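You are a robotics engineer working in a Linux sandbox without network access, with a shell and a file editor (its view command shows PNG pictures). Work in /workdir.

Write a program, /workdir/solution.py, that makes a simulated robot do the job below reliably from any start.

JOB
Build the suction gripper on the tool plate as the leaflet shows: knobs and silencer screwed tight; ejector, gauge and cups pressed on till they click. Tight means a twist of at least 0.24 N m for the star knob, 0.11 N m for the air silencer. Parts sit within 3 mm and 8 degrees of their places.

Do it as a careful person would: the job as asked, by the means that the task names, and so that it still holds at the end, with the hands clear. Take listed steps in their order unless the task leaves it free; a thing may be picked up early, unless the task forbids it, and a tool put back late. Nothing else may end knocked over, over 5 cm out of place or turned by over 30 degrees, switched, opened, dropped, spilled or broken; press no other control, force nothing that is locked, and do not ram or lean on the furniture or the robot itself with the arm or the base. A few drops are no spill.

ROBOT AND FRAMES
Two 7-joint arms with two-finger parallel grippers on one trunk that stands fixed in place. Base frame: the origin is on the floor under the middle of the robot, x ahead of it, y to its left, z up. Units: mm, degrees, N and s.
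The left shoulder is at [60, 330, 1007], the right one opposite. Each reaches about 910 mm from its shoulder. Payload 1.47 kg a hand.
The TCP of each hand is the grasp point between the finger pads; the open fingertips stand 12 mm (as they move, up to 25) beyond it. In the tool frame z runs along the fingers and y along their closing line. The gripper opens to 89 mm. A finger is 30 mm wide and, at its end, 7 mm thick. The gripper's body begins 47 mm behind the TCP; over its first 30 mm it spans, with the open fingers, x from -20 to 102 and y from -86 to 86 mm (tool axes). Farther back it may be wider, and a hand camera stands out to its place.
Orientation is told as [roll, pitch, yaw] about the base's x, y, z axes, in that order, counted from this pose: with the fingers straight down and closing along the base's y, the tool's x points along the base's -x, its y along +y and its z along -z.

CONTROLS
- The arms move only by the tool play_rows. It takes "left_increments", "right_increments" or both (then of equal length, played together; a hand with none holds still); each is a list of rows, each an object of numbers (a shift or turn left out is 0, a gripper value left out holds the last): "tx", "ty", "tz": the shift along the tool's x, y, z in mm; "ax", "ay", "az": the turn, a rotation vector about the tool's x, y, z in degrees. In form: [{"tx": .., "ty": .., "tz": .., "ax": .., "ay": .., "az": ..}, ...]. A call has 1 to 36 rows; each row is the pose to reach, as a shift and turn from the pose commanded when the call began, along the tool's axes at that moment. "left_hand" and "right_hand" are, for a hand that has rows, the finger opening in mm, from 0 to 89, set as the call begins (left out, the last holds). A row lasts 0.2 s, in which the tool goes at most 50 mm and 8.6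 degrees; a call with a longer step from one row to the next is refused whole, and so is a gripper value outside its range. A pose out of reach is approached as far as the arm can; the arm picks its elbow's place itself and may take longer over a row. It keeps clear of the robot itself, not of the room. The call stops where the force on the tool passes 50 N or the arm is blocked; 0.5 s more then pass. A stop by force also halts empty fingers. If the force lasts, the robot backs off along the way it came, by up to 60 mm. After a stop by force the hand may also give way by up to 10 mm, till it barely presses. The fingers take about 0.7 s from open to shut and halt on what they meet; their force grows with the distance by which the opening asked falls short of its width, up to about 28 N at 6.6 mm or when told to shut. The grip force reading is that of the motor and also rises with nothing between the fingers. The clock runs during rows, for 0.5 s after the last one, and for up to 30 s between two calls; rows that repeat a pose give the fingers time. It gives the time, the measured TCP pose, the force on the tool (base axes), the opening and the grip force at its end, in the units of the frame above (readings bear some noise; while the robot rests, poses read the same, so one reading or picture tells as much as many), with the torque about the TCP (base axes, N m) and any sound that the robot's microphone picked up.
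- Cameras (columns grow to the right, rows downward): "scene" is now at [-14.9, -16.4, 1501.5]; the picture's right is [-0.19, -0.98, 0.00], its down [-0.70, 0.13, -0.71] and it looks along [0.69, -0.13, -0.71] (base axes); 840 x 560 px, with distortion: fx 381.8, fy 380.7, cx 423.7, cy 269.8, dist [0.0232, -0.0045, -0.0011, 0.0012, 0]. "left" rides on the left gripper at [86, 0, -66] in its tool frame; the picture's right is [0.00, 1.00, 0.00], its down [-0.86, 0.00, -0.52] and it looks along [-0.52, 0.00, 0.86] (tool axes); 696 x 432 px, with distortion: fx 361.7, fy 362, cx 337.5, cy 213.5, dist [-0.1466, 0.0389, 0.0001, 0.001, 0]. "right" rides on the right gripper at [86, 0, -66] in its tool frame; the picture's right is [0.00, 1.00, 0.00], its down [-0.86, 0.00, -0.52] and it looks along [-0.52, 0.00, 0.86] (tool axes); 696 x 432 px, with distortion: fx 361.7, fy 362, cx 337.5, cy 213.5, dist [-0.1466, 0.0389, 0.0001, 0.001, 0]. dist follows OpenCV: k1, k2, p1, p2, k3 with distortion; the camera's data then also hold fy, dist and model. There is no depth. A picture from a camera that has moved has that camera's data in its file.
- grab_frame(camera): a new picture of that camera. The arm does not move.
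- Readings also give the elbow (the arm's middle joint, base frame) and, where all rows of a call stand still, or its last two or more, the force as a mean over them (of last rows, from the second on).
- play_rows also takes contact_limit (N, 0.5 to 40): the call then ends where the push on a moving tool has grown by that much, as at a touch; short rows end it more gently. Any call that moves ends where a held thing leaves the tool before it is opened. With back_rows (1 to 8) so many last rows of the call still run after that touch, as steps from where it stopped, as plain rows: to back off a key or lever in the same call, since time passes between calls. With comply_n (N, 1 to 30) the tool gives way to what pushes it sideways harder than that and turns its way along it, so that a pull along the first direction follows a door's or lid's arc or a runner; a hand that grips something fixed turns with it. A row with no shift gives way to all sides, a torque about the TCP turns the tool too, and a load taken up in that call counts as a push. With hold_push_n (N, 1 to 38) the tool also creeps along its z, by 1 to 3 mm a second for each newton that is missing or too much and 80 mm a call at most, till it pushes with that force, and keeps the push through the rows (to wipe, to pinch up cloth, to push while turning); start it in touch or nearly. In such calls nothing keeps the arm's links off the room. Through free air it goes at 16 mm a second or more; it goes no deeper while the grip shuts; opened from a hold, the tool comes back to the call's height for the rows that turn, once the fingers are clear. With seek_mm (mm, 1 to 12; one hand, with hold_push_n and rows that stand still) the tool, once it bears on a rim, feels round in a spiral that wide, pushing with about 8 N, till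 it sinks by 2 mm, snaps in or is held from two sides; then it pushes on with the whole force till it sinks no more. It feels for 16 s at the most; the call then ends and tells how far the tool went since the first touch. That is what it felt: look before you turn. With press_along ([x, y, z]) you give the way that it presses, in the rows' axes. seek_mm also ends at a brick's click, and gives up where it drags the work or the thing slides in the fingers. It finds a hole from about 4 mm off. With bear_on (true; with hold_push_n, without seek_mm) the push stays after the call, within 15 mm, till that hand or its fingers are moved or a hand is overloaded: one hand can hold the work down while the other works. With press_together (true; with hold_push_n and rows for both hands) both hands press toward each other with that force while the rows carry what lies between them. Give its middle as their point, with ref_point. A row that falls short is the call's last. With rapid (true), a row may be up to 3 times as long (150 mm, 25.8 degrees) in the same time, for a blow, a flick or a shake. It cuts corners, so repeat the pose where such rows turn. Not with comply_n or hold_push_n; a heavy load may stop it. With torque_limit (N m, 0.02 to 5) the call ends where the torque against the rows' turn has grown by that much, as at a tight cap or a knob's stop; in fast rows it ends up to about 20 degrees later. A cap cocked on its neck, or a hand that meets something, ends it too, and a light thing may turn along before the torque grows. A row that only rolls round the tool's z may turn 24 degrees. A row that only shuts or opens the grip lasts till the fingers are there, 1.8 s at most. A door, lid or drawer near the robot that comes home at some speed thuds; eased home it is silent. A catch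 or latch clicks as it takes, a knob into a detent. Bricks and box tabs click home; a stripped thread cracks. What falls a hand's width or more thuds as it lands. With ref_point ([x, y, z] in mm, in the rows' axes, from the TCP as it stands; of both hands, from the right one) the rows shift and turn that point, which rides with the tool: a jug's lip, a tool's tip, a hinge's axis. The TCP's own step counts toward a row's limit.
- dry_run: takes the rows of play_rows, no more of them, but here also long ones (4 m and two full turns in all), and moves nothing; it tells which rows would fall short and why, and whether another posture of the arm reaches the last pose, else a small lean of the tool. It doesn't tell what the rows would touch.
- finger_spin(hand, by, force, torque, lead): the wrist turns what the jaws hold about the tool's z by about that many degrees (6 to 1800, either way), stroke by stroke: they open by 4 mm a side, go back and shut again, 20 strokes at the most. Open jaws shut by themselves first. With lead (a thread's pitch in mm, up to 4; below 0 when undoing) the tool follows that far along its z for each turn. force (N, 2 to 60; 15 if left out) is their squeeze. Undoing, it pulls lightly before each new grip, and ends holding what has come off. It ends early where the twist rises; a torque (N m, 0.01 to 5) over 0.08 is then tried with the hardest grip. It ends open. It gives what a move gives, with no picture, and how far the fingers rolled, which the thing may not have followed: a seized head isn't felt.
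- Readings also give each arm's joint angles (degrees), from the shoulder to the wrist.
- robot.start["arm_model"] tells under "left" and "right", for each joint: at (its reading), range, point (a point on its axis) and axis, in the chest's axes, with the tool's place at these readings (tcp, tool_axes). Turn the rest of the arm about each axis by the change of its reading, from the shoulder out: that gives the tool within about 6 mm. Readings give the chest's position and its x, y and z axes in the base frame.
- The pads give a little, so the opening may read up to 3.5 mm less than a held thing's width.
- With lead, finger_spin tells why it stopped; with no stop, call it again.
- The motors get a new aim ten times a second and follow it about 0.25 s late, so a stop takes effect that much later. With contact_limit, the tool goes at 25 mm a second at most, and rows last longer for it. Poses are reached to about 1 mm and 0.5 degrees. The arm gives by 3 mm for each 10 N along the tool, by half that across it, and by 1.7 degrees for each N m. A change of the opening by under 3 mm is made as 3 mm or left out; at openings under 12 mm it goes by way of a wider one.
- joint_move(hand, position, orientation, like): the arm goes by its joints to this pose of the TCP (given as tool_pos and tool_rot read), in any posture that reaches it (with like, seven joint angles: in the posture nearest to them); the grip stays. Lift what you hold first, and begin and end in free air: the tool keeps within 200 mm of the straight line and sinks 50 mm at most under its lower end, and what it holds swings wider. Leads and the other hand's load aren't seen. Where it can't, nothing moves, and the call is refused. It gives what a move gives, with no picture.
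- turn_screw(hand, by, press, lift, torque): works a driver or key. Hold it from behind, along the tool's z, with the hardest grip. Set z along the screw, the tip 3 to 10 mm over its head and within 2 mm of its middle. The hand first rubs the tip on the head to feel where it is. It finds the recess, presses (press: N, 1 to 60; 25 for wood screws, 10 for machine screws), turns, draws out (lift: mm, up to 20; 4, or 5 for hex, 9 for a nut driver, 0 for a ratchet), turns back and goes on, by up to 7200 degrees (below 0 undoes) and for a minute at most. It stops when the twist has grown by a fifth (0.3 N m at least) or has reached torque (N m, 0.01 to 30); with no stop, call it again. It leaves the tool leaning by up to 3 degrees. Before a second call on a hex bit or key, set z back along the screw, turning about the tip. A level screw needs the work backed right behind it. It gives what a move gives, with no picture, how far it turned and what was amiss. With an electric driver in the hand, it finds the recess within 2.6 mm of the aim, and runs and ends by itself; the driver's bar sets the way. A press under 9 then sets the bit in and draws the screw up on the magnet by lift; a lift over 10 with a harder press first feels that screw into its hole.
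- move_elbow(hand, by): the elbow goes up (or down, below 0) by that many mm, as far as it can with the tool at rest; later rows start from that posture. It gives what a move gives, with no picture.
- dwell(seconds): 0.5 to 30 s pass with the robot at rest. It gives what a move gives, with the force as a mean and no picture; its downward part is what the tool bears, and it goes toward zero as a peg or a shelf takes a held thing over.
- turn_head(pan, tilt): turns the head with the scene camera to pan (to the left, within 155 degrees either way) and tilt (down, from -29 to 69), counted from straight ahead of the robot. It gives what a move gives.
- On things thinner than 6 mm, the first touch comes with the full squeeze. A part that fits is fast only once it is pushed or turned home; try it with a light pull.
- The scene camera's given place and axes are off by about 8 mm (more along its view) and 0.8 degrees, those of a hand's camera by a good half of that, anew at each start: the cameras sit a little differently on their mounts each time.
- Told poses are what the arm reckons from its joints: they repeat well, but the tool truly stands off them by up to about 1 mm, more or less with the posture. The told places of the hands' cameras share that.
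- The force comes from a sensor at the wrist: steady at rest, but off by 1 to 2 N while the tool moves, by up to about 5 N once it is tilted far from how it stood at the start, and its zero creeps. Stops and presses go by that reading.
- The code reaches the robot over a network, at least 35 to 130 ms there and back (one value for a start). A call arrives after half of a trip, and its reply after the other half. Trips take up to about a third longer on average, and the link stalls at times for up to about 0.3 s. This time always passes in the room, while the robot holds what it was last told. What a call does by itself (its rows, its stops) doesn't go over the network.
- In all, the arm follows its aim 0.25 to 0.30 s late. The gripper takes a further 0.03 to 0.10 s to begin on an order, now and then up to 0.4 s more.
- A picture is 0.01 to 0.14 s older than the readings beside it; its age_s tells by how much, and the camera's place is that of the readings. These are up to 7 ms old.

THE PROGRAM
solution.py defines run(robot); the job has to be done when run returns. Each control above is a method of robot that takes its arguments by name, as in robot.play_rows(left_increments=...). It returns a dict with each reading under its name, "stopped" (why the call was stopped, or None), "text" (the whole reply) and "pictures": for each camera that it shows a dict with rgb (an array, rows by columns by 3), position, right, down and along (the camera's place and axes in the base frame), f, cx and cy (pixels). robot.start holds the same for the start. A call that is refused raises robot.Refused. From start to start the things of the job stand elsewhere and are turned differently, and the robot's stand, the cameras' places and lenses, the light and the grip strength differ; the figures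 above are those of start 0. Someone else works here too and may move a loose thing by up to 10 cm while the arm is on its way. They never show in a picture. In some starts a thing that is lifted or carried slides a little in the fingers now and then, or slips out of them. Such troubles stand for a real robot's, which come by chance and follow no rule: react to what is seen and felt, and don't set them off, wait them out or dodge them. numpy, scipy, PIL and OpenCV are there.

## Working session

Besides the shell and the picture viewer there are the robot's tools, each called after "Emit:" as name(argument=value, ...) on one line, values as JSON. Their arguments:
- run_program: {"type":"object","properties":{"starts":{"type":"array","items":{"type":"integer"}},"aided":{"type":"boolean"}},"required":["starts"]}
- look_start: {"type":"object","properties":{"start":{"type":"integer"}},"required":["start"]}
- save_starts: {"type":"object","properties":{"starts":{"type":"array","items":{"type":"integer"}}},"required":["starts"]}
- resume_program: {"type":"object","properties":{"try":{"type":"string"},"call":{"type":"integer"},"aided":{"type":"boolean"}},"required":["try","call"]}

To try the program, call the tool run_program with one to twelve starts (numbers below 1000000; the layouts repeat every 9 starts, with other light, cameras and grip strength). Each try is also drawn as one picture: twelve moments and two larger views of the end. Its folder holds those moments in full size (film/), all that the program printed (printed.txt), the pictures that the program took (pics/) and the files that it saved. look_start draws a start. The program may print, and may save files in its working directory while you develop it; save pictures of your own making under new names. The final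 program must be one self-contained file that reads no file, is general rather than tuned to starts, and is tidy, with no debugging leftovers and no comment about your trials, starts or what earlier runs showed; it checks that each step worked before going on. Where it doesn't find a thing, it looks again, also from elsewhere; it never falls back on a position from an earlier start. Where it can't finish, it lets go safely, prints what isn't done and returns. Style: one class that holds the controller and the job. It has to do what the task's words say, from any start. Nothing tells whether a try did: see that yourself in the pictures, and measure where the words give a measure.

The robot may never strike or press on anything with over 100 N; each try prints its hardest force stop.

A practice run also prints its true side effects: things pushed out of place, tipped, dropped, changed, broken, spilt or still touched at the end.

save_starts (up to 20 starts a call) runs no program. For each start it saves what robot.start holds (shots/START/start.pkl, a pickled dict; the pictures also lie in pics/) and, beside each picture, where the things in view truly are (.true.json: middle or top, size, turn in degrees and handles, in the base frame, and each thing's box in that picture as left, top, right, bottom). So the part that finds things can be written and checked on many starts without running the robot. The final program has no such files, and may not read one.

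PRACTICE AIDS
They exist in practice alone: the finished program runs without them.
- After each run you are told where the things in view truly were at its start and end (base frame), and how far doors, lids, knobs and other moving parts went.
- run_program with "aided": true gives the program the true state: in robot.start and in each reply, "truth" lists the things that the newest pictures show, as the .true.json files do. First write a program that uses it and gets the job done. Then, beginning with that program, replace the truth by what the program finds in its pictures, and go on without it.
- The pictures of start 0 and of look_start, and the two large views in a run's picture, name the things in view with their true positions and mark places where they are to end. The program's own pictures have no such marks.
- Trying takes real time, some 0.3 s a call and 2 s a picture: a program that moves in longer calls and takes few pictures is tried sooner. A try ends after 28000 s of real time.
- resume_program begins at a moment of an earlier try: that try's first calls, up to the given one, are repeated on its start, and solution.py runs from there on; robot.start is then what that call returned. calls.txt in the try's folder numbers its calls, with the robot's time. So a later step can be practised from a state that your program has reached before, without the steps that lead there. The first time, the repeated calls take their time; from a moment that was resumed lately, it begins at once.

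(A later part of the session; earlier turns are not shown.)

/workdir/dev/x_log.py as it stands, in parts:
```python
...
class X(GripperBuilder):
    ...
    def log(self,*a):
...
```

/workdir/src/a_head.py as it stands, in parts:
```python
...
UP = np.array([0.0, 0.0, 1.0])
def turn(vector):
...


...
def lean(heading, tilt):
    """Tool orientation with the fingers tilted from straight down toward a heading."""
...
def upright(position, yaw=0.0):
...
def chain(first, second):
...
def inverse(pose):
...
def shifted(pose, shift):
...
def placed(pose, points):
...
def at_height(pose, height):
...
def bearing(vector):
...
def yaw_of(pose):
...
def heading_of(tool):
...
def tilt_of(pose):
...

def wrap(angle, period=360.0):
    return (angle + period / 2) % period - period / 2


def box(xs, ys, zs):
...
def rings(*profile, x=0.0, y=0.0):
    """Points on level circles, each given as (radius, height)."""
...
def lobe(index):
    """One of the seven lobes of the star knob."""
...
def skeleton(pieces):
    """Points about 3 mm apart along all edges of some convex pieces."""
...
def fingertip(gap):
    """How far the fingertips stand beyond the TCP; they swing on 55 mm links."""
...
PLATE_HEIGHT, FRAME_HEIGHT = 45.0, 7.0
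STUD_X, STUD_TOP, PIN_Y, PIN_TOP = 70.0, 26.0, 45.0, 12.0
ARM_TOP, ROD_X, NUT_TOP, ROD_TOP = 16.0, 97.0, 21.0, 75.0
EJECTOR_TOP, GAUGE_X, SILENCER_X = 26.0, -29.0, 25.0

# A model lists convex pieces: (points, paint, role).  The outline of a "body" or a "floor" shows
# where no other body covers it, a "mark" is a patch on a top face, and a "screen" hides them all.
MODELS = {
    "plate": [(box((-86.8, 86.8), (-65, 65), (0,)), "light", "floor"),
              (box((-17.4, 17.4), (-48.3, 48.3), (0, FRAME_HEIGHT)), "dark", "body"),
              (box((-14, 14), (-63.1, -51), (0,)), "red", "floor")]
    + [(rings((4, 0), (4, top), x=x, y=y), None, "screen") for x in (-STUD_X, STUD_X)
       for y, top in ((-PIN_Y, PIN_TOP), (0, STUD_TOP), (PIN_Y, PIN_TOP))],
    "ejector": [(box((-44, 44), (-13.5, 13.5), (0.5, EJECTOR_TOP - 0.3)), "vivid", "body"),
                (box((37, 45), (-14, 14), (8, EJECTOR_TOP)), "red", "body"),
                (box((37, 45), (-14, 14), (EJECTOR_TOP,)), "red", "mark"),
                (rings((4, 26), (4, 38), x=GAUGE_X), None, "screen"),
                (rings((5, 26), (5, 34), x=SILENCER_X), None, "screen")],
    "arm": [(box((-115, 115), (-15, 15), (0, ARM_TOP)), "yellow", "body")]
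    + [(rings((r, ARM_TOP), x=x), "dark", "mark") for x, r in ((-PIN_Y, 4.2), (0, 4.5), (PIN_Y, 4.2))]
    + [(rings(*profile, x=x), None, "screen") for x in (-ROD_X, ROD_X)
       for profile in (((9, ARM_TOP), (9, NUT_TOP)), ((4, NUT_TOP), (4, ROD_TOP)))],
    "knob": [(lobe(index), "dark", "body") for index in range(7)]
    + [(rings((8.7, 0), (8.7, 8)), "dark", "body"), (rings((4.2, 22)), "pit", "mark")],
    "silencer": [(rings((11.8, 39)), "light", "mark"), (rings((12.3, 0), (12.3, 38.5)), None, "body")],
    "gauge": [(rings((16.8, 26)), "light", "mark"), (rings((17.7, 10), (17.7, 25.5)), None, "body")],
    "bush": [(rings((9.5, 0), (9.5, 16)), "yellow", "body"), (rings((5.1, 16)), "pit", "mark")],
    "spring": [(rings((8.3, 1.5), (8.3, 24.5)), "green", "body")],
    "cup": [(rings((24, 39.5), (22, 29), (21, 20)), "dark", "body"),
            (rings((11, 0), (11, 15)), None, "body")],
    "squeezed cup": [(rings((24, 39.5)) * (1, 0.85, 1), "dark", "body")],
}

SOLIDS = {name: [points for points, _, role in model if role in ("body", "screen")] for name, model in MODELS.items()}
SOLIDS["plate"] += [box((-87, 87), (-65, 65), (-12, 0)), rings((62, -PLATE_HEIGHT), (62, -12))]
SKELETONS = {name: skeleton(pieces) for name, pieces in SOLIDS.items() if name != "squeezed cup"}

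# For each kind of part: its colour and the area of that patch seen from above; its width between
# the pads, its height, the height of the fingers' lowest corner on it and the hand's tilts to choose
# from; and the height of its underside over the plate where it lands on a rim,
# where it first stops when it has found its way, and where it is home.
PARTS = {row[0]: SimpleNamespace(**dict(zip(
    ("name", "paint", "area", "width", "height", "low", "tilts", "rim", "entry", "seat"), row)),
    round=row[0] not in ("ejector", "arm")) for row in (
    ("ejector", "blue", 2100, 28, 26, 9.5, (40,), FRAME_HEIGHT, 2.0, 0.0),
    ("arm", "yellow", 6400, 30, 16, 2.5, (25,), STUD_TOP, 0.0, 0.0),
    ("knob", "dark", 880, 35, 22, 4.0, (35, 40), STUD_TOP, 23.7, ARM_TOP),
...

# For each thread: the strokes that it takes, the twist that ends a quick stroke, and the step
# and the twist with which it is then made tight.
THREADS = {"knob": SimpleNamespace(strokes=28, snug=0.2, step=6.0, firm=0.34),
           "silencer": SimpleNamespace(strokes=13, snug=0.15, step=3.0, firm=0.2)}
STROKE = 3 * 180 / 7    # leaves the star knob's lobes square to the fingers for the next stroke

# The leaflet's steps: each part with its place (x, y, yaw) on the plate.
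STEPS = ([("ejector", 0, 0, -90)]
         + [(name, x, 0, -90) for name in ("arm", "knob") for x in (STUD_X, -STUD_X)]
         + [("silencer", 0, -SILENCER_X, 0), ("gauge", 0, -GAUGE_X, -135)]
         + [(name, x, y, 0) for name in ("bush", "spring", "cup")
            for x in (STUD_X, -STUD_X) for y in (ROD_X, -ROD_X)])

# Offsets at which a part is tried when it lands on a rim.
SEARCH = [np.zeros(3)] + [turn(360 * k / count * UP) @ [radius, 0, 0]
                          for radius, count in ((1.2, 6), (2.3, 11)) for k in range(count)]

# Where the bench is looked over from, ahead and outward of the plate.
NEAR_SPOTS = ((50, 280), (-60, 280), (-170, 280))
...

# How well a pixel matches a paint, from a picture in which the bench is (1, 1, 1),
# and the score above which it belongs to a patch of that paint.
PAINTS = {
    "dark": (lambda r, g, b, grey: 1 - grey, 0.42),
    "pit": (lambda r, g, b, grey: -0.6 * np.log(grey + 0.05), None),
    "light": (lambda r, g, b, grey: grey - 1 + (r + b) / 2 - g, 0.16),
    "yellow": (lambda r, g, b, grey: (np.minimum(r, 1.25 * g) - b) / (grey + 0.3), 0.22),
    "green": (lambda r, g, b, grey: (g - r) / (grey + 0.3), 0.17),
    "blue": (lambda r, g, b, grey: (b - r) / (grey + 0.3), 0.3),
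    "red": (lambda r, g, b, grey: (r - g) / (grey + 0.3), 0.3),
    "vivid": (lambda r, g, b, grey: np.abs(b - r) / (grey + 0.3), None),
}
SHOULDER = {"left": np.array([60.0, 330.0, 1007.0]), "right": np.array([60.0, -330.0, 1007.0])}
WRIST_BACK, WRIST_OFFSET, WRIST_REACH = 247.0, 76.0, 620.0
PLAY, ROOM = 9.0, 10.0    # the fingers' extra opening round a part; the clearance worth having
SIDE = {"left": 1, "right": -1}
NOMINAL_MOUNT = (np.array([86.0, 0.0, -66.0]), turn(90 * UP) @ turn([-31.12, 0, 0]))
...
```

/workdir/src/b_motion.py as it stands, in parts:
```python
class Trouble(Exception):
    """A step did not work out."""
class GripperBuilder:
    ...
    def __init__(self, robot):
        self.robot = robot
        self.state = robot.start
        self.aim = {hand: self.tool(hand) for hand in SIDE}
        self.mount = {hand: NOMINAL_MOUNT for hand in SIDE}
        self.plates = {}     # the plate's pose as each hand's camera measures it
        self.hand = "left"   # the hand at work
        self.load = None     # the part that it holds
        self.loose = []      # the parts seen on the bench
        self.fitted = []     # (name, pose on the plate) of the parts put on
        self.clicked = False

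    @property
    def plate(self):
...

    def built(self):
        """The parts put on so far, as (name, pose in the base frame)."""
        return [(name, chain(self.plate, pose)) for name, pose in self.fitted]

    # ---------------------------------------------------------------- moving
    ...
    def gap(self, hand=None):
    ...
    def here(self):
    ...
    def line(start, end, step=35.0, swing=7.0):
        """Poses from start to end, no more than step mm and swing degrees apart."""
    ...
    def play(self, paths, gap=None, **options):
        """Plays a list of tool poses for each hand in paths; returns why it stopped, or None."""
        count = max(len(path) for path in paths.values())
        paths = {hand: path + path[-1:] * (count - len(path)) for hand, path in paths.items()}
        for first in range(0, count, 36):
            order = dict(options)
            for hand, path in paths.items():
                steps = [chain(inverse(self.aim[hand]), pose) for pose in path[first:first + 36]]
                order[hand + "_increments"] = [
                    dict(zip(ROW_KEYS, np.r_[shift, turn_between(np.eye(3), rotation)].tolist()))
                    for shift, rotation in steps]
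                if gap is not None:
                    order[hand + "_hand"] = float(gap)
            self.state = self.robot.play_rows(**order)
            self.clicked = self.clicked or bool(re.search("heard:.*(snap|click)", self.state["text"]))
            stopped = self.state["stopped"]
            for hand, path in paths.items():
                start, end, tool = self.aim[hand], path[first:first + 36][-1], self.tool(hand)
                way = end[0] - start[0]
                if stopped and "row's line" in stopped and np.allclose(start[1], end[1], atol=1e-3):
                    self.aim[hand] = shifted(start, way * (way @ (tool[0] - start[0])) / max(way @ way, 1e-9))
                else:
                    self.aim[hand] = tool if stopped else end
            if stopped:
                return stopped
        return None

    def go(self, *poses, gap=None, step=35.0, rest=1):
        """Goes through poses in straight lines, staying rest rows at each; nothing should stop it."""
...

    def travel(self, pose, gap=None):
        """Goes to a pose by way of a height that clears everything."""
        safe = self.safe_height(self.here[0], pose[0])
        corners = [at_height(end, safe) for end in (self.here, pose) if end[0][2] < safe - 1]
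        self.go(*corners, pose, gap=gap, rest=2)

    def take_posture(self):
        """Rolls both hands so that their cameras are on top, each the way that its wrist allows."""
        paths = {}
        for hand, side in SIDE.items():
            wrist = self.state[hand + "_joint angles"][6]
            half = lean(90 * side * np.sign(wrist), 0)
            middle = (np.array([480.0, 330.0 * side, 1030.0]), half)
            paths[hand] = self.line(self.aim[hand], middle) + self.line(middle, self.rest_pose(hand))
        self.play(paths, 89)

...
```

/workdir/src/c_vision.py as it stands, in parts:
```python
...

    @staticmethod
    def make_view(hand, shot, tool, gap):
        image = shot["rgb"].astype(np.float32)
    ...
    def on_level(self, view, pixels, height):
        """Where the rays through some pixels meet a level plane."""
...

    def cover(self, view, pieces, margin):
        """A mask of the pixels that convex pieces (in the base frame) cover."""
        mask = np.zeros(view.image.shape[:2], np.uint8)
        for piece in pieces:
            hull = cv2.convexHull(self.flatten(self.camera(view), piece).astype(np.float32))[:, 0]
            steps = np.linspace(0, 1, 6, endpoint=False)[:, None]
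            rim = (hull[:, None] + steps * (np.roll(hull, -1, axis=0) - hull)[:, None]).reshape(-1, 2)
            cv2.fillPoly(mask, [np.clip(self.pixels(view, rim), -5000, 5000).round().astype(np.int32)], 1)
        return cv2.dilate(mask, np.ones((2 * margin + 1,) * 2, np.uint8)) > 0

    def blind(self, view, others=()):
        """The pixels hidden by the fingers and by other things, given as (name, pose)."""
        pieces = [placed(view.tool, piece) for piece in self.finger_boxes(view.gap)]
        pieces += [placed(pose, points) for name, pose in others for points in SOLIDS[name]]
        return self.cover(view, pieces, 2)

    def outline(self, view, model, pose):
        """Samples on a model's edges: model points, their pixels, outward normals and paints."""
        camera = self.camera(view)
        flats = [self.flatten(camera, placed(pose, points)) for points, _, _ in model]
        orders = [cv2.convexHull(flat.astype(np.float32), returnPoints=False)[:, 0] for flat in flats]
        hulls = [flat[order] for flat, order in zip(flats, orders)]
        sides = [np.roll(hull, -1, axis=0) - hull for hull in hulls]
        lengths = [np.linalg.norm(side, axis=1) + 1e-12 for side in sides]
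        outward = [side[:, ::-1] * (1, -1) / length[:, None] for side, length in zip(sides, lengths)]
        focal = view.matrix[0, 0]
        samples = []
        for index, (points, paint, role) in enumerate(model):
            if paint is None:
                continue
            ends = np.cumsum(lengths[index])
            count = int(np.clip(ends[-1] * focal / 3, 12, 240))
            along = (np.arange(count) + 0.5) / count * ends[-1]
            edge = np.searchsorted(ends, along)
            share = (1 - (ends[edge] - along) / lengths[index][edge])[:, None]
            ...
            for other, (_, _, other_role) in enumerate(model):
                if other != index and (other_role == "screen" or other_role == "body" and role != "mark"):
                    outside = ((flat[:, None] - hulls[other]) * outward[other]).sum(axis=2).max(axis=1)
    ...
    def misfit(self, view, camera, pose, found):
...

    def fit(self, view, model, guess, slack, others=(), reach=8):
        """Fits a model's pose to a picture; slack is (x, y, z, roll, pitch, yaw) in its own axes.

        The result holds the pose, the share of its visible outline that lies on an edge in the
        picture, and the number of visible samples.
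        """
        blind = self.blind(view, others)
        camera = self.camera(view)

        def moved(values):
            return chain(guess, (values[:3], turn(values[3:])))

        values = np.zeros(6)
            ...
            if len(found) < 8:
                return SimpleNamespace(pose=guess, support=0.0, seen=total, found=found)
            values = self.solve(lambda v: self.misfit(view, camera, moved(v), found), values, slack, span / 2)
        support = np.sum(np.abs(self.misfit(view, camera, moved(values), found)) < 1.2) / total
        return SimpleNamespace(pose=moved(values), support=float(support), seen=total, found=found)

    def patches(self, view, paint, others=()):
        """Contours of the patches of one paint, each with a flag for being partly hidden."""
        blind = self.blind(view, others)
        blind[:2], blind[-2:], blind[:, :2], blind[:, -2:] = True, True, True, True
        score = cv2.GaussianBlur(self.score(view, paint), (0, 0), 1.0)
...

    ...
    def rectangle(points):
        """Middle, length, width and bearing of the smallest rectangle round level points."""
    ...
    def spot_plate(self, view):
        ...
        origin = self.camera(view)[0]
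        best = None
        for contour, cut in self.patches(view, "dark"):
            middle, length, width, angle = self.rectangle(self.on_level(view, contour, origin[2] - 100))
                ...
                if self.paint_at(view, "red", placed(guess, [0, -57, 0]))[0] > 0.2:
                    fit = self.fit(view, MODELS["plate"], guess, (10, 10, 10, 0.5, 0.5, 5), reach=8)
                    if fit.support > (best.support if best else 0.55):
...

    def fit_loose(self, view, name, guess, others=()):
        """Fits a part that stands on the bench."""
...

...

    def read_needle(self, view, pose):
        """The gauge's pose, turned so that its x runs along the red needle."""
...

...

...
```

```bash
cd /workdir; cp -r src src_v1; python3 - <<'E'
s=open('src/a_head.py').read()
a=s.index("# A model lists convex pieces"); b=s.index("# For each kind of part: its colour")
s=s[:a]+'''# A model lists convex pieces: (points, paint, role).  The outline of a "body" or a "floor" shows
# where no other body covers it, a "mark" is a patch on a top face and a "sole" one on an underside,
# and a "screen" hides them all.
MODELS = {
    "plate": [(box((-86.8, 86.8), (-65, 65), (0,)), "light", "floor"),
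              (box((-17.4, 17.4), (-48.3, 48.3), (0, FRAME_HEIGHT)), "dark", "body"),
              (box((-14, 14), (-63.1, -51), (0,)), "red", "floor")]
    + [(rings((4, 0), (4, top), x=x, y=y), None, "screen") for x in (-STUD_X, STUD_X)
       for y, top in ((-PIN_Y, PIN_TOP), (0, STUD_TOP), (PIN_Y, PIN_TOP))],
    "ejector": [(box((-44, 44), (-13.5, 13.5), (0.5, EJECTOR_TOP - 0.3)), "vivid", "body"),
                (box((37, 45), (-14, 14), (8, EJECTOR_TOP)), "red", "body"),
                (box((37, 45), (-14, 14), (EJECTOR_TOP,)), "red", "mark"),
                (rings((4, 26), (4, 38), x=GAUGE_X), None, "screen"),
                (rings((5, 26), (5, 34), x=SILENCER_X), None, "screen")],
    "arm": [(box((-115, 115), (-15, 15), (0, ARM_TOP)), "yellow", "body")]
    + [(rings((r, ARM_TOP), x=x), "dark", "mark") for x, r in ((-PIN_Y, 4.2), (0, 4.5), (PIN_Y, 4.2))]
    + [(rings(*profile, x=x), None, "screen") for x in (-ROD_X, ROD_X)
       for profile in (((9, ARM_TOP), (9, NUT_TOP)), ((4, NUT_TOP), (4, ROD_TOP)))],
    "knob": [(lobe(index), "dark", "body") for index in range(7)]
    + [(rings((8.7, 0), (8.7, 8)), "dark", "body"), (rings((4.2, 22)), "pit", "mark")],
    "silencer": [(rings((11.8, 39)), "light", "mark"), (rings((12.3, 0), (12.3, 38.5)), None, "body")],
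    "gauge": [(rings((16.8, 26)), "light", "mark"), (rings((17.7, 10), (17.7, 25.5)), None, "body"),
              (rings((9.5, 0), (9.5, 10)), None, "body")],
    "bush": [(rings((9.5, 0), (9.5, 16)), "yellow", "body"), (rings((5.1, 16)), "pit", "mark")],
    "spring": [(rings((8.3, 1.5), (8.3, 24.5)), "green", "body")],
    "cup": [(rings((24, 39.5), (22, 29), (21, 20)), "dark", "body"),
            (rings((11, 0), (11, 15)), None, "body")],
}

# How the parts look when they have fallen over.
FALLEN_MODELS = {
    "ejector": MODELS["ejector"][:2] + [(points, "yellow", "body") for points, _, _ in MODELS["ejector"][3:]],
    "arm": MODELS["arm"][:1] + [(points, "odd", "body") for points, _, _ in MODELS["arm"][4:]],
    "knob": MODELS["knob"] + [(rings((4.6, 0)), "pit", "sole")],
    "silencer": [(rings((12, 0), (12, 10)), "yellow", "body"), (rings((12, 10), (12, 39)), "odd", "body"),
                 (rings((12, 0)), "yellow", "sole"), (rings((5.5, 0)), "pit", "sole")],
    "gauge": [(rings((9.5, 0), (9.5, 10)), "yellow", "body"), (rings((17.5, 10), (17.5, 25.5)), "odd", "body"),
              (rings((9.5, 0)), "yellow", "sole"), (rings((16.8, 26)), "light", "mark")],
    "bush": MODELS["bush"],
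    "spring": MODELS["spring"],
    "cup": [(rings(*profile), "dark", "body") for profile in (((24, 39.5), (16, 33)), ((16, 33), (22, 28), (16, 23)),
                                                              ((16, 23), (21, 19), (15, 14.5)))]
    + [(rings((11, 0), (11, 14.5)), None, "body"), (rings((11, 0)), "bright", "sole")],
}

SOLIDS = {name: [points for points, _, role in model if role in ("body", "screen")] for name, model in MODELS.items()}
SOLIDS["plate"] += [box((-87, 87), (-65, 65), (-12, 0)), rings((62, -PLATE_HEIGHT), (62, -12))]
SKELETONS = {name: skeleton(pieces) for name, pieces in SOLIDS.items()}

'''+s[b:]
a=s.index("# For each thread:")
s=s[:a]+'''# For each kind of part when it has fallen: the colour to look for, the rolls about its x at which
# it comes to rest, and the stems by which it is turned upright (their x, span in z and thickness).
FALLS = {row[0]: SimpleNamespace(**dict(zip(("paint", "rolls", "stems", "span", "width"), row[1:]))) for row in (
    ("ejector", "blue", (90, -90), (GAUGE_X,), (27, 38), 8),
    ("arm", "yellow", (90, -90), (-ROD_X, ROD_X), (28, 58), 8),
    ("knob", "dark", (46, 90, 180), (0,), (9, 21), 35),
    ("silencer", "yellow", (90, 180), (0,), (5, 35), 24.5),
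    ("gauge", "yellow", (50, 90, 180), (0,), (11, 25), 35),
    ("bush", "yellow", (90,), (0,), (1, 15), 19),
    ("spring", "green", (90,), (0,), (2, 24), 17),
    ("cup", "dark", (62, 87, 180), (0,), (18, 40), 45))}

'''+s[a:]
s=s.replace('''STEPS = ([("ejector", 0, 0, -90)]
         + [(name, x, 0, -90) for name in ("arm", "knob") for x in (STUD_X, -STUD_X)]
         + [("silencer", 0, -SILENCER_X, 0), ("gauge", 0, -GAUGE_X, -135)]
         + [(name, x, y, 0) for name in ("bush", "spring", "cup")
            for x in (STUD_X, -STUD_X) for y in (ROD_X, -ROD_X)])
''','''STEPS = [(name, upright([x, y, PARTS[name].seat], yaw)) for name, x, y, yaw in (
    [("ejector", 0, 0, -90)]
    + [(name, x, 0, -90) for name in ("arm", "knob") for x in (STUD_X, -STUD_X)]
    + [("silencer", 0, -SILENCER_X, 0), ("gauge", 0, -GAUGE_X, -135)]
    + [(name, x, y, 0) for name in ("bush", "spring", "cup") for x in (STUD_X, -STUD_X) for y in (ROD_X, -ROD_X)])]
''').replace("each part with its place (x, y, yaw) on the plate","each part with its pose on the plate")
s=s.replace("((1.2, 6), (2.3, 11))","((1.6, 5), (3.0, 9))")
a=s.index("# Where the bench is looked over from"); b=s.index("# How well a pixel")
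s=s[:a]+'''# Where the bench is looked over from: ahead, outward and up from the plate, inward heading and tilt.
NEAR_LOOKOUTS = [(ahead, 280, 200, 0, 33) for ahead in (50, -60, -170)]
FAR_LOOKOUTS = ([(ahead, outward, 200, 0, 33) for ahead, outward in ((-40, 60), (80, 180), (-170, 90), (-170, 450),
                                                                     (20, 450))]
                + [(-20, 200, 90, 70, 55), (-200, 40, 90, 0, 55), (60, 190, 110, 45, 55)])
SQUASH = {"cup": 10.0}    # how far a soft part gives in the grip

'''+s[b:]
s=s.replace('''    "dark": (lambda r, g, b, grey: 1 - grey, 0.42),
    "pit": (lambda r, g, b, grey: -0.6 * np.log(grey + 0.05), None),
    "light": (lambda r, g, b, grey: grey - 1 + (r + b) / 2 - g, 0.16),
''','''    "light": (lambda r, g, b, grey: grey - 1 + (r + b) / 2 - g, 0.16),
    "dark": (lambda r, g, b, grey: 1 - grey, 0.42),
    "pit": (lambda r, g, b, grey: -0.6 * np.log(grey + 0.05), None),
    "bright": (lambda r, g, b, grey: grey, None),
    "odd": (lambda r, g, b, grey: np.abs(grey - 1) + np.abs(r - g) + np.abs(b - g), None),
''')
s=s.replace('''def wrap(angle''','''def standing(pose):
    return tilt_of(pose) < 15


def wrap(angle''')
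s+='''

def middle_of(name, pose):
    return placed(pose, [0, 0, PARTS[name].height / 2])


def bottom_of(name, pose):
    """The height of a part's lowest point."""
    return pose[0][2] if standing(pose) else min(placed(pose, points)[:, 2].min() for points in SOLIDS[name])


def resting(name, rotation, anchor, point, level):
    """The pose of a part that rests on a level with its own point anchor over a point."""
    pose = np.r_[point[:2] - (rotation @ anchor)[:2], 0], rotation
    return shifted(pose, (level - bottom_of(name, pose)) * UP)


def cloud(things):
    """Points on some things, given as (name, pose)."""
    return np.vstack([placed(pose, SKELETONS[name]) for name, pose in things])


def hand_boxes(gap):
    """One finger and the hand's body, as boxes (lowest corner, highest corner) in the tool frame."""
    tip = fingertip(gap)
    return np.array([((-wide, gap / 2, tip - back), (wide, gap / 2 + thick, tip - front))
                     for wide, thick, front, back in ((15, 7, 0, 18), (15, 12, 18, 38), (17, 22, 38, 48), (18, 34, 48, 72))]
                    + [((-20, -gap / 2 - 42, -77), (102, gap / 2 + 42, -47)), ((-45, -60, -260), (105, 60, -77))])
'''
open('src/a_head.py','w').write(s)

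s=open('src/b_motion.py').read()
s=s.replace('''        self.clicked = False

''','''        self.tumbled = set()    # the kinds of part of which one may have fallen over
        self.clicked = False

''',1)
s=s.replace('''    def built(self):
        """The parts put on so far, as (name, pose in the base frame)."""
        return [(name, chain(self.plate, pose)) for name, pose in self.fitted]
''','''    def assembly(self, steps=None):
        """The plate and the parts put on so far, or in some steps, as (name, pose in the base frame)."""
        return [("plate", self.plate)] + [(name, chain(self.plate, pose)) for name, pose in steps or self.fitted]

    def stock(self, but=None):
        """The loose parts, save one, as (name, pose)."""
        return [(thing.name, thing.pose) for thing in self.loose if thing is not but]
''')
s=s.replace('''            if stopped:
                return stopped
        return None
''','''            if stopped and "left the tool" in stopped:
                self.load = None
                raise Trouble("a part slipped out of the fingers")
            if stopped:
                return stopped
        return None
''')
a=s.index("    def travel("); b=s.index("    def take_posture")
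s=s[:a]+'''    def travel(self, *poses, gap=None):
        """Goes by way of some poses to the last one, rising as far as the things on the way ask for."""
        step = 20.0 if self.load else 35.0
        route = [at_height(self.here, 0)]
        for pose in poses:
            route += self.line(route[-1], at_height(pose, 0), step)
        points = cloud(self.assembly() + self.stock())
        heights = np.array([self.headroom(stop, max(self.gap(), gap or 0), points) for stop in route])
        heights[0], heights[-1] = max(heights[0], self.here[0][2]), max(heights[-1], poses[-1][0][2])
        rows = np.arange(len(route))
        heights = (heights - step * np.abs(rows - rows[:, None])).max(axis=1)
        heights = np.minimum(np.maximum.accumulate(heights), np.maximum.accumulate(heights[::-1])[::-1])
        route = [at_height(stop, height) for stop, height in zip(route, heights)]
        self.go(route[0], *route, route[-1], poses[-1], poses[-1], gap=gap, step=1.5 * step, rest=0)

'''+s[b:]
open('src/b_motion.py','w').write(s)

s=open('src/c_vision.py').read()
a=s.index("    @staticmethod\n    def finger_boxes"); b=s.index("    def cover(")
s=s[:a]+s[b:]
a=s.index("    def blind("); b=s.index("    def outline(")
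s=s[:a]+'''    def blind(self, view, others=(), level=0.0):
        """The pixels hidden by the fingers and by what stands over a level of other things, given as (name, pose)."""
        fingers = [placed(view.tool, box(*bounds.T) * (1, side, 1))
                   for bounds in hand_boxes(view.gap)[:4] for side in (1, -1)]
        pieces = [placed(pose, points) for name, pose in others for points in SOLIDS[name]]
        return self.cover(view, fingers + [piece for piece in pieces if piece[:, 2].max() > level + 3], 2)

'''+s[b:]
s=s.replace('''            if paint is None:
                continue
''','''            sight = camera[0] - placed(pose, points[0])
            facing = sight @ pose[1][:, 2] / np.linalg.norm(sight) * {"mark": 1, "sole": -1}.get(role, 0)
            if paint is None or role in ("mark", "sole") and facing < 0.3:
                continue
''')
s=s.replace('''other_role == "body" and role != "mark"):''','''other_role == "body" and not facing):''')
s=s.replace('''    def fit(self, view, model, guess, slack, others=(), reach=8):
        """Fits a model's pose to a picture; slack is (x, y, z, roll, pitch, yaw) in its own axes.
''','''    def fit(self, view, model, guess, slack, blind, reach=8):
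        """Fits a model's pose to a picture; slack is (x, y, z, roll, pitch, yaw) in level axes along its x.
''')
s=s.replace('''        blind = self.blind(view, others)
        camera = self.camera(view)

        def moved(values):
            return chain(guess, (values[:3], turn(values[3:])))
''','''        camera, axes = self.camera(view), turn(yaw_of(guess) * UP)

        def moved(values):
            return guess[0] + axes @ values[:3], turn(axes @ values[3:]) @ guess[1]
''')
s=s.replace('''        support = np.sum(np.abs(self.misfit(view, camera, moved(values), found)) < 1.2) / total
        return SimpleNamespace(pose=moved(values), support=float(support), seen=total, found=found)
''','''        errors = np.abs(self.misfit(view, camera, moved(values), found))
        return SimpleNamespace(pose=moved(values), support=np.sum(errors < 1.2) / total, seen=total, found=found,
                               closeness=np.exp(-errors ** 2).sum() / total)
''').replace("support=0.0, seen=total, found=found)","support=0.0, seen=total, found=found, closeness=0.0)")
s=s.replace('''picture, and the number of visible samples.''','''picture (support), a finer measure of the same (closeness) and the number of visible samples.''')
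s=s.replace('''    def patches(self, view, paint, others=()):
        """Contours of the patches of one paint, each with a flag for being partly hidden."""
        blind = self.blind(view, others)
''','''    def patches(self, view, paint, blind):
        """Contours of the patches of one paint, each with a flag for being partly hidden."""
        blind = blind.copy()
''')
s=s.replace('''        best = None
        for contour, cut in self.patches(view, "dark"):''','''        blind, best = self.blind(view), None
        for contour, cut in self.patches(view, "dark", blind):''').replace("(10, 10, 10, 0.5, 0.5, 5), reach=8)","(10, 10, 10, 0.5, 0.5, 5), blind)")
a=s.index("    def fit_loose("); b=s.index("    def read_needle(")
s=s[:a]+'''    def fit_loose(self, view, name, guess, blind):
        """Fits a part that rests somewhere."""
        plumb = abs(guess[1][2, 2]) > 0.95
        guesses = [guess]
        if name == "knob" and plumb:
            if name in self.tumbled:
                guesses.append(chain(guess, (PARTS[name].height * UP, turn([180, 0, 0]))))
            guesses = [chain(each, upright([0, 0, 0], yaw)) for each in guesses for yaw in (0, 13, 26, 39)]
        if name == "arm":
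            guesses = [chain(guess, upright([along, 0, 0])) for along in (0, -4, 4, -8, 8, -13, 13)]
        slack = (8, 8, 0.3, 0, 0, 0 if plumb and PARTS[name].round and name != "knob" else 10)
        fits = [self.fit(view, (MODELS if standing(each) else FALLEN_MODELS)[name], each, slack, blind)
                for each in guesses]
        best = max(fits, key=lambda fit: fit.closeness)
        if name == "gauge" and standing(guess):
            best.pose = self.read_needle(view, best.pose)
        return best

    def guesses(self, view, contour, name, level, fallen):
        """The poses in which a standing, or a fallen, part of one kind might make a patch in a picture."""
        part = PARTS[name]
        paint, model = (FALLS[name].paint, FALLEN_MODELS[name]) if fallen else (part.paint, MODELS[name])
        anchor = next((points for points, shade, _ in model if shade == paint), model[0][0]).mean(axis=0)
        anchor = anchor * UP if fallen else part.height * (1 if paint == "light" else 0.75) * UP
        for roll in FALLS[name].rolls if fallen else (0,):
            height = placed(resting(name, turn([roll, 0, 0]), anchor, anchor, level), anchor)[2]
            rim = self.on_level(view, contour, height)
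            middle, length, _, angle = self.rectangle(rim)
            share = cv2.contourArea(rim[:, :2].astype(np.float32)) / part.area
            if (0.15 if fallen else 0.5) < share < 3.2 and (name != "arm" or length > 150):
                yaws = (angle, angle + 180) if not part.round else range(0, 360, 30) if roll % 180 else (0,)
                for yaw in yaws[:1] if name == "arm" else yaws:
                    pose = resting(name, turn(yaw * UP) @ turn([roll, 0, 0]), anchor, middle, level)
                    yield chain(pose, upright([3.5 * (name == "ejector"), 0, 0]))

    def spot(self, view, names, level, known):
        """The parts of some kinds that rest on a level and aren't known yet, as (name, pose)."""
        found = []
        for paint in PAINTS:
            kinds = [(name, False) for name in names if PARTS[name].paint == paint]
            kinds += [(name, True) for name in names if FALLS[name].paint == paint and name in self.tumbled]
            blind = self.blind(view, known + found, level) if kinds else None
            for contour, _ in self.patches(view, paint, blind) if kinds else ():
                best, kind = SimpleNamespace(support=0.0, closeness=0.0), None
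                for name, fallen in kinds:
                    for guess in self.guesses(view, contour, name, level, fallen) if best.support < 0.9 else ():
                        if self.within_reach(guess[0]):
                            fit = self.fit_loose(view, name, guess, blind)
                            if fit.seen >= 20 and fit.closeness > best.closeness:
                                best, kind = fit, name
                if kind and best.support > (0.7 if standing(best.pose) else 0.6):
                    found.append((kind, best.pose))
        return found

'''+s[b:]
open('src/c_vision.py','w').write(s)
E
cat > src/d_plan.py <<'E'

    # ---------------------------------------------------------------- planning

    @staticmethod
    def reaches(hand, tool):
        """Whether a tool pose lies well within the arm's reach."""
        axis = tool[1][:, 2]
        back = SHOULDER[hand] - (tool[0] - WRIST_BACK * axis)
        along = back @ axis
        return (-105 < SIDE[hand] * wrap(heading_of(tool)) < 60
                and np.hypot(np.linalg.norm(back - along * axis) - WRIST_OFFSET, along) < WRIST_REACH)

    def hand_for(self, point):
        return "left" if point[1] > self.plate[0][1] else "right"

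    def within_reach(self, point):
        hand = self.hand_for(point)
        return self.reaches(hand, (point + 20 * UP, lean(bearing(point - SHOULDER[hand]), 60)))

    @staticmethod
    def awkwardness(hand, point, heading):
        return abs(wrap(heading - bearing(point - SHOULDER[hand]))) / 30

    @staticmethod
    def obstacles(things, near):
        """The points on some things round a place, and one far below it."""
        points = cloud(things)
        return np.vstack([points[np.linalg.norm(points[:, :2] - near[:2], axis=1) < 260], near - 500 * UP])

    def headroom(self, tool, gap, points):
        """The least height of the TCP at which the hand and its load pass well over some points."""
        points = points[np.linalg.norm(points[:, :2] - tool[0][:2], axis=1) < 280]
        bodies = [(tool, low * (1, 0, 1) - high * (0, 1, 0), high) for low, high in hand_boxes(gap)]
        least = self.bench + 100
        if self.load:
            pose, shape = chain(tool, self.load.grip), SKELETONS[self.load.name]
            bodies.append((pose, shape.min(axis=0), shape.max(axis=0)))
            least = self.bench + 20 + tool[0][2] - bottom_of(self.load.name, pose)
        for (origin, axes), low, high in bodies:
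            local, down = (points - origin) @ axes, -axes[2] + 1e-9
            first, second = (low - MARGIN - local) / down, (high + MARGIN - local) / down
            enter, leave = np.minimum(first, second).max(axis=1), np.maximum(first, second).min(axis=1)
            least = max(least, tool[0][2] + leave[enter < leave].max(initial=-np.inf))
        return least

    @staticmethod
    def clearance(tool, gap, points):
        """The least distance from the hand to some points."""
        local = ((points - tool[0]) @ tool[1]).astype(np.float32)
        x, y, z = local[:, 0], np.abs(local[:, 1]), local[:, 2]
        return float(min(np.max([low[0] - x, x - high[0], low[1] - y, y - high[1], low[2] - z, z - high[2]], axis=0).min()
                         for low, high in hand_boxes(gap)))

    @staticmethod
    def part_clearance(name, pose, points):
        """The least distance from a part to some points."""
        local, size = (points - pose[0]) @ pose[1], SKELETONS[name].max(axis=0)
        aside = (np.linalg.norm(local[:, :2], axis=1) - PARTS[name].width / 2 if PARTS[name].round
                 else (np.abs(local[:, :2]) - size[:2]).max(axis=1))
        return float(np.max([aside, -local[:, 2], local[:, 2] - PARTS[name].height], axis=0).min())

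    @staticmethod
    def grip_pose(name, pose, heading, tilt):
        """The tool pose that has a standing part just ahead of the fingers' lowest corner."""
        part = PARTS[name]
        rotation = lean(heading, tilt)
        corner = pose[0] + part.low * UP - turn(heading * UP) @ [2, 0, 0]
        return corner - rotation @ [-15, 0, fingertip(part.width)], rotation

    @staticmethod
    def hold(name, poses, rotation, stem, width):
        """The tool pose that has most of a stem between the pads and keeps the hand off the ground
        in all poses of the part; None if there is none."""
        tip, points = fingertip(width), placed(poses[0], stem)
        middle = points.mean(axis=0)
        spots = box(range(-22, 23, 2), (0,), tip - np.arange(-10, 24, 1.5))
        inside = (points - middle) @ rotation + spots[:, None]
        depth = np.clip(np.minimum(15 - np.abs(inside[..., 0]), tip - inside[..., 2]), 0, 6).mean(axis=1)
        origins = middle - spots @ rotation.T
        corners = np.vstack([box(*(bounds * (1, 0, 1)).T) for bounds in hand_boxes(width)[[0, 4, 5]]])
        corners = placed(inverse(poses[0]), origins[:, None] + corners @ rotation.T)
        free = np.all([placed(pose, corners)[..., 2].min(axis=1) > bottom_of(name, pose) + 1.5 for pose in poses], axis=0)
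        if not PARTS[name].round and width == FALLS[name].width:
            free &= corners[..., 2].min(axis=1) > FALLS[name].span[0]
        best = np.argmax(free * (depth - 0.01 * np.linalg.norm(spots - (tip - 12) * UP, axis=1)))
        return (origins[best], rotation) if free[best] and depth[best] > 0.9 else None

    @staticmethod
    def headings(name, pose):
        """The headings at which the fingers close across a part whose axis is plumb."""
        if not PARTS[name].round:
            return wrap(yaw_of(pose) + np.array([0, 180]))
        return wrap(yaw_of(pose) + 90 + np.arange(14) * 180 / 7) if name == "knob" else np.arange(-180, 180, 10)

    def tilts_for(self, hand, name, place):
        """The tilts of a hand with which it can work a part at its place."""
        swings = (-STROKE / 2, STROKE / 2) if name in THREADS else (0,) if PARTS[name].round else ()
        outward = bearing(place[0] - SHOULDER[hand])
        return [tilt for tilt in PARTS[name].tilts
                if all(self.reaches(hand, self.grip_pose(name, shifted(place, 20 * UP), outward + swing, tilt))
                       for swing in swings)]

    def takings(self, hand, name, pose, place):
        """The ways to take a standing part so that it can be put on its place: (cost, tool, width, poses)."""
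        tilts = self.tilts_for(hand, name, place)
        for heading in self.headings(name, pose):
            for tilt in tilts:
                there = self.grip_pose(name, place, heading + yaw_of(place) - yaw_of(pose), tilt)
                if name not in ("ejector", "gauge") or self.reaches(hand, there):
                    yield (abs(tilt - PARTS[name].tilts[0]) / 5, self.grip_pose(name, pose, heading, tilt),
                           PARTS[name].width, [pose])

    def stems(self, name, pose):
        """The ways to close the fingers across a part's axis: (heading, points between the pads, width)."""
        plumb, fall = abs(pose[1][2, 2]) > 0.95, FALLS[name]
        headings = self.headings(name, pose) if plumb else wrap(yaw_of(pose) + np.array([-90, 90]))
        return [(heading, box((x,), (0,), np.linspace(*fall.span, 7)), fall.width)
                for x in fall.stems for heading in headings]

    def tippings(self, hand, name, pose):
        """The ways to turn a fallen part upright where it is, or from its head to its side."""
        middle, level = PARTS[name].height / 2 * UP, bottom_of(name, pose)
        for heading, stem, width in self.stems(name, pose):
            if not self.reaches(hand, (pose[0], lean(heading, -5))):
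                continue
            axis = lean(heading, 0)[:, 1]
            needed = np.degrees(np.arctan2(np.cross(pose[1][:, 2], UP) @ axis, pose[1][2, 2]))
            for angle in (needed,) if abs(needed) < 135 else (90, -90):
                poses = [resting(name, turn(share * angle * axis) @ pose[1], middle, placed(pose, middle), level)
                         for share in np.linspace(0, 1, 7)]
                for mean in (20, 30, 40):
                    tool = self.hold(name, poses, lean(heading, mean - angle / 2), stem, width)
                    if tool:
                        yield abs(mean - 25) / 5, tool, width, poses

    def liftings(self, hand, name, pose):
        """The ways to take a part in any position, only to put it down elsewhere."""
        part, tilts = PARTS[name], (0, 15, 30, 45, 60)
        across = box((0,), np.linspace(-0.3, 0.3, 7) * part.width, (part.height / 2,))
        if standing(pose) and not part.round:
            grips = [(heading, box((0,), (0,), np.linspace(2, part.height, 7)), part.width, tilts)
                     for heading in self.headings(name, pose)]
        else:
            grips = [grip + (tilts,) for grip in self.stems(name, pose) if name != "arm"]
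        if abs(pose[1][2, 2]) < 0.1:
            grips += [(yaw_of(pose) + flip, across, part.height, tilts[:5 if part.round else 3]) for flip in (0, 180)]
        for heading, stem, width, choices in grips:
            for tilt in choices:
                if self.reaches(hand, (pose[0], lean(heading, tilt))):
                    tool = self.hold(name, [pose], lean(heading, tilt), stem, width)
                    if tool:
                        yield abs(tilt - 30) / 15, tool, width, [pose]

    def roomiest(self, hand, name, options, points):
        """The best of some ways to take a part among some obstacles; None if the hand reaches none."""
        ranked, best = [], None
        for cost, tool, width, poses in options:
            tools = [chain(pose, chain(inverse(poses[0]), tool)) for pose in poses]
            if all(self.reaches(hand, shifted(each, rise * UP)) for each in tools for rise in (0, 70)):
                cost += self.awkwardness(hand, tool[0], heading_of(tool))
                ranked += [(cost, tools, width, poses, UP), (cost + 2, tools, width, poses, -tool[1][:, 2])]
        for cost, tools, width, poses, way in sorted(ranked, key=lambda option: option[0]):
            if best and best.merit >= ROOM - cost:
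                break
            shifts = [15 * way, 35 * way, 60 * way, 60 * way + 30 * UP]
            stops = tools[::2] + [shifted(tools[0], shift) for shift in shifts]
            stops += [shifted(tools[-1], rise * UP) for rise in (25, 50) if poses[1:]]
            room = min([self.clearance(stop, width + PLAY, points) for stop in stops]
                       + [self.part_clearance(name, pose, points) + 4
                          for pose in poses[2::2] or [shifted(poses[0], shift) for shift in shifts]])
            merit = min(room, ROOM) + 3 * min(room - 4, 0) - cost
            if best is None or merit > best.merit:
                best = SimpleNamespace(hand=hand, tool=tools[0], width=width, poses=poses, way=way, room=room,
                                       merit=merit)
        return best

    def plan_next(self, name, pose, place, things):
        """The best way to take a standing part for its place, or to tip a fallen one, among some things."""
        middle = middle_of(name, pose)
        hand = self.hand_for(middle)
        options = self.takings(hand, name, pose, place) if standing(pose) else self.tippings(hand, name, pose)
        plan = self.roomiest(hand, name, options, self.obstacles(things, middle))
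        if plan:
            plan.purpose = "take" if standing(pose) else "tip"
        return plan

    def plan_shift(self, thing):
        """The best way to take a part in order to put it down in a better place."""
        middle = middle_of(thing.name, thing.pose)
        hand = self.hand_for(middle)
        plan = self.roomiest(hand, thing.name, self.liftings(hand, thing.name, thing.pose),
                             self.obstacles(self.assembly() + self.stock(but=thing), middle))
        if plan:
            plan.purpose, plan.merit = "shift", plan.merit - 12
        return plan

    def plan(self, thing, place):
        """What is best done next with a part that is wanted at a place; None if nothing can be."""
        plan = self.plan_next(thing.name, thing.pose, place, self.assembly() + self.stock(but=thing))
        plans = [plan] if plan and plan.room >= 4 else [plan, self.plan_shift(thing)]
        return max((plan for plan in plans if plan and plan.room > -6), key=lambda plan: plan.merit, default=None)

    def plan_clearing(self, thing, plan, place, spots):
        """The pose on one of some spots to which a part is best shifted; None if there is none."""
        name, middle = thing.name, middle_of(thing.name, thing.pose)
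        things = self.assembly(STEPS[:3] + self.fitted[3:]) + self.stock(but=thing)
        points, best = cloud(things), SimpleNamespace(merit=-np.inf, pose=None)

        def openness(spot):
            return (min(np.linalg.norm(points[:, :2] - spot[:2], axis=1).min(), 100)
                    - 0.1 * np.linalg.norm((spot - middle)[:2]) - 0.2 * (spot[0] - SHOULDER[self.hand][0]))

        for spot in sorted(spots, key=openness, reverse=True)[:16]:
            near = self.obstacles(things, spot)
            for heading in SIDE[self.hand] * np.array([0, -30, 30, -60, 55, -90]):
                rotation = turn((heading - heading_of(plan.tool)) * UP) @ thing.pose[1]
                pose = resting(name, rotation, PARTS[name].height / 2 * UP, spot, self.bench)
                tool = chain(pose, chain(inverse(thing.pose), plan.tool))
                if not self.reaches(self.hand, tool) or self.part_clearance(name, pose, near) < 8 or min(
                        self.clearance(shifted(tool, rise * UP), plan.width + PLAY, near) for rise in (0, 30, 60)) < 5:
                    continue
                following = self.plan_next(name, pose, place, things)
                merit = following.merit if following else -50
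                if merit > best.merit:
                    best = SimpleNamespace(merit=merit, pose=pose)
                if merit > ROOM - 4:
                    return pose
        return best.pose

    def plan_place(self, place):
        """The pose in which the held part is best put on its place; None if the hand can't."""
        name, grip, hand = self.load.name, self.load.grip, self.hand
        offset = yaw_of(chain(self.here, grip)) - heading_of(self.here)
        if name in THREADS:
            yaws = [self.first_heading(place) + offset]
        elif name in ("ejector", "gauge", "arm"):
            yaws = [yaw_of(place)] + [yaw_of(place) + 180] * (name == "arm")
        else:
            yaws = np.arange(-180, 180, 10) + offset
        points, options = self.obstacles(self.assembly() + self.stock(), place[0]), []
        for yaw in yaws:
            tool = chain(upright(place[0], yaw), inverse(grip))
            if self.reaches(hand, shifted(tool, 5 * (SHOULDER[hand] - tool[0]) / WRIST_REACH)):
                room = min(self.clearance(shifted(tool, rise * UP), PARTS[name].width + PLAY, points)
                           for rise in (0, 20, 40))
                options.append((min(room, ROOM) - self.awkwardness(hand, place[0], yaw - offset), yaw))
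        return upright(place[0], max(options)[1]) if options else None

    def first_heading(self, place):
        """The heading at which the working hand begins a screwing stroke."""
        return bearing(place[0] - SHOULDER[self.hand]) + STROKE / 2
E
sed -i 's/^SIDE = {"left": 1, "right": -1}/MARGIN = 12.0             # how far the hand and its load keep from things on their way\nSIDE = {"left": 1, "right": -1}/' src/a_head.py
```

```text
(no output)
```

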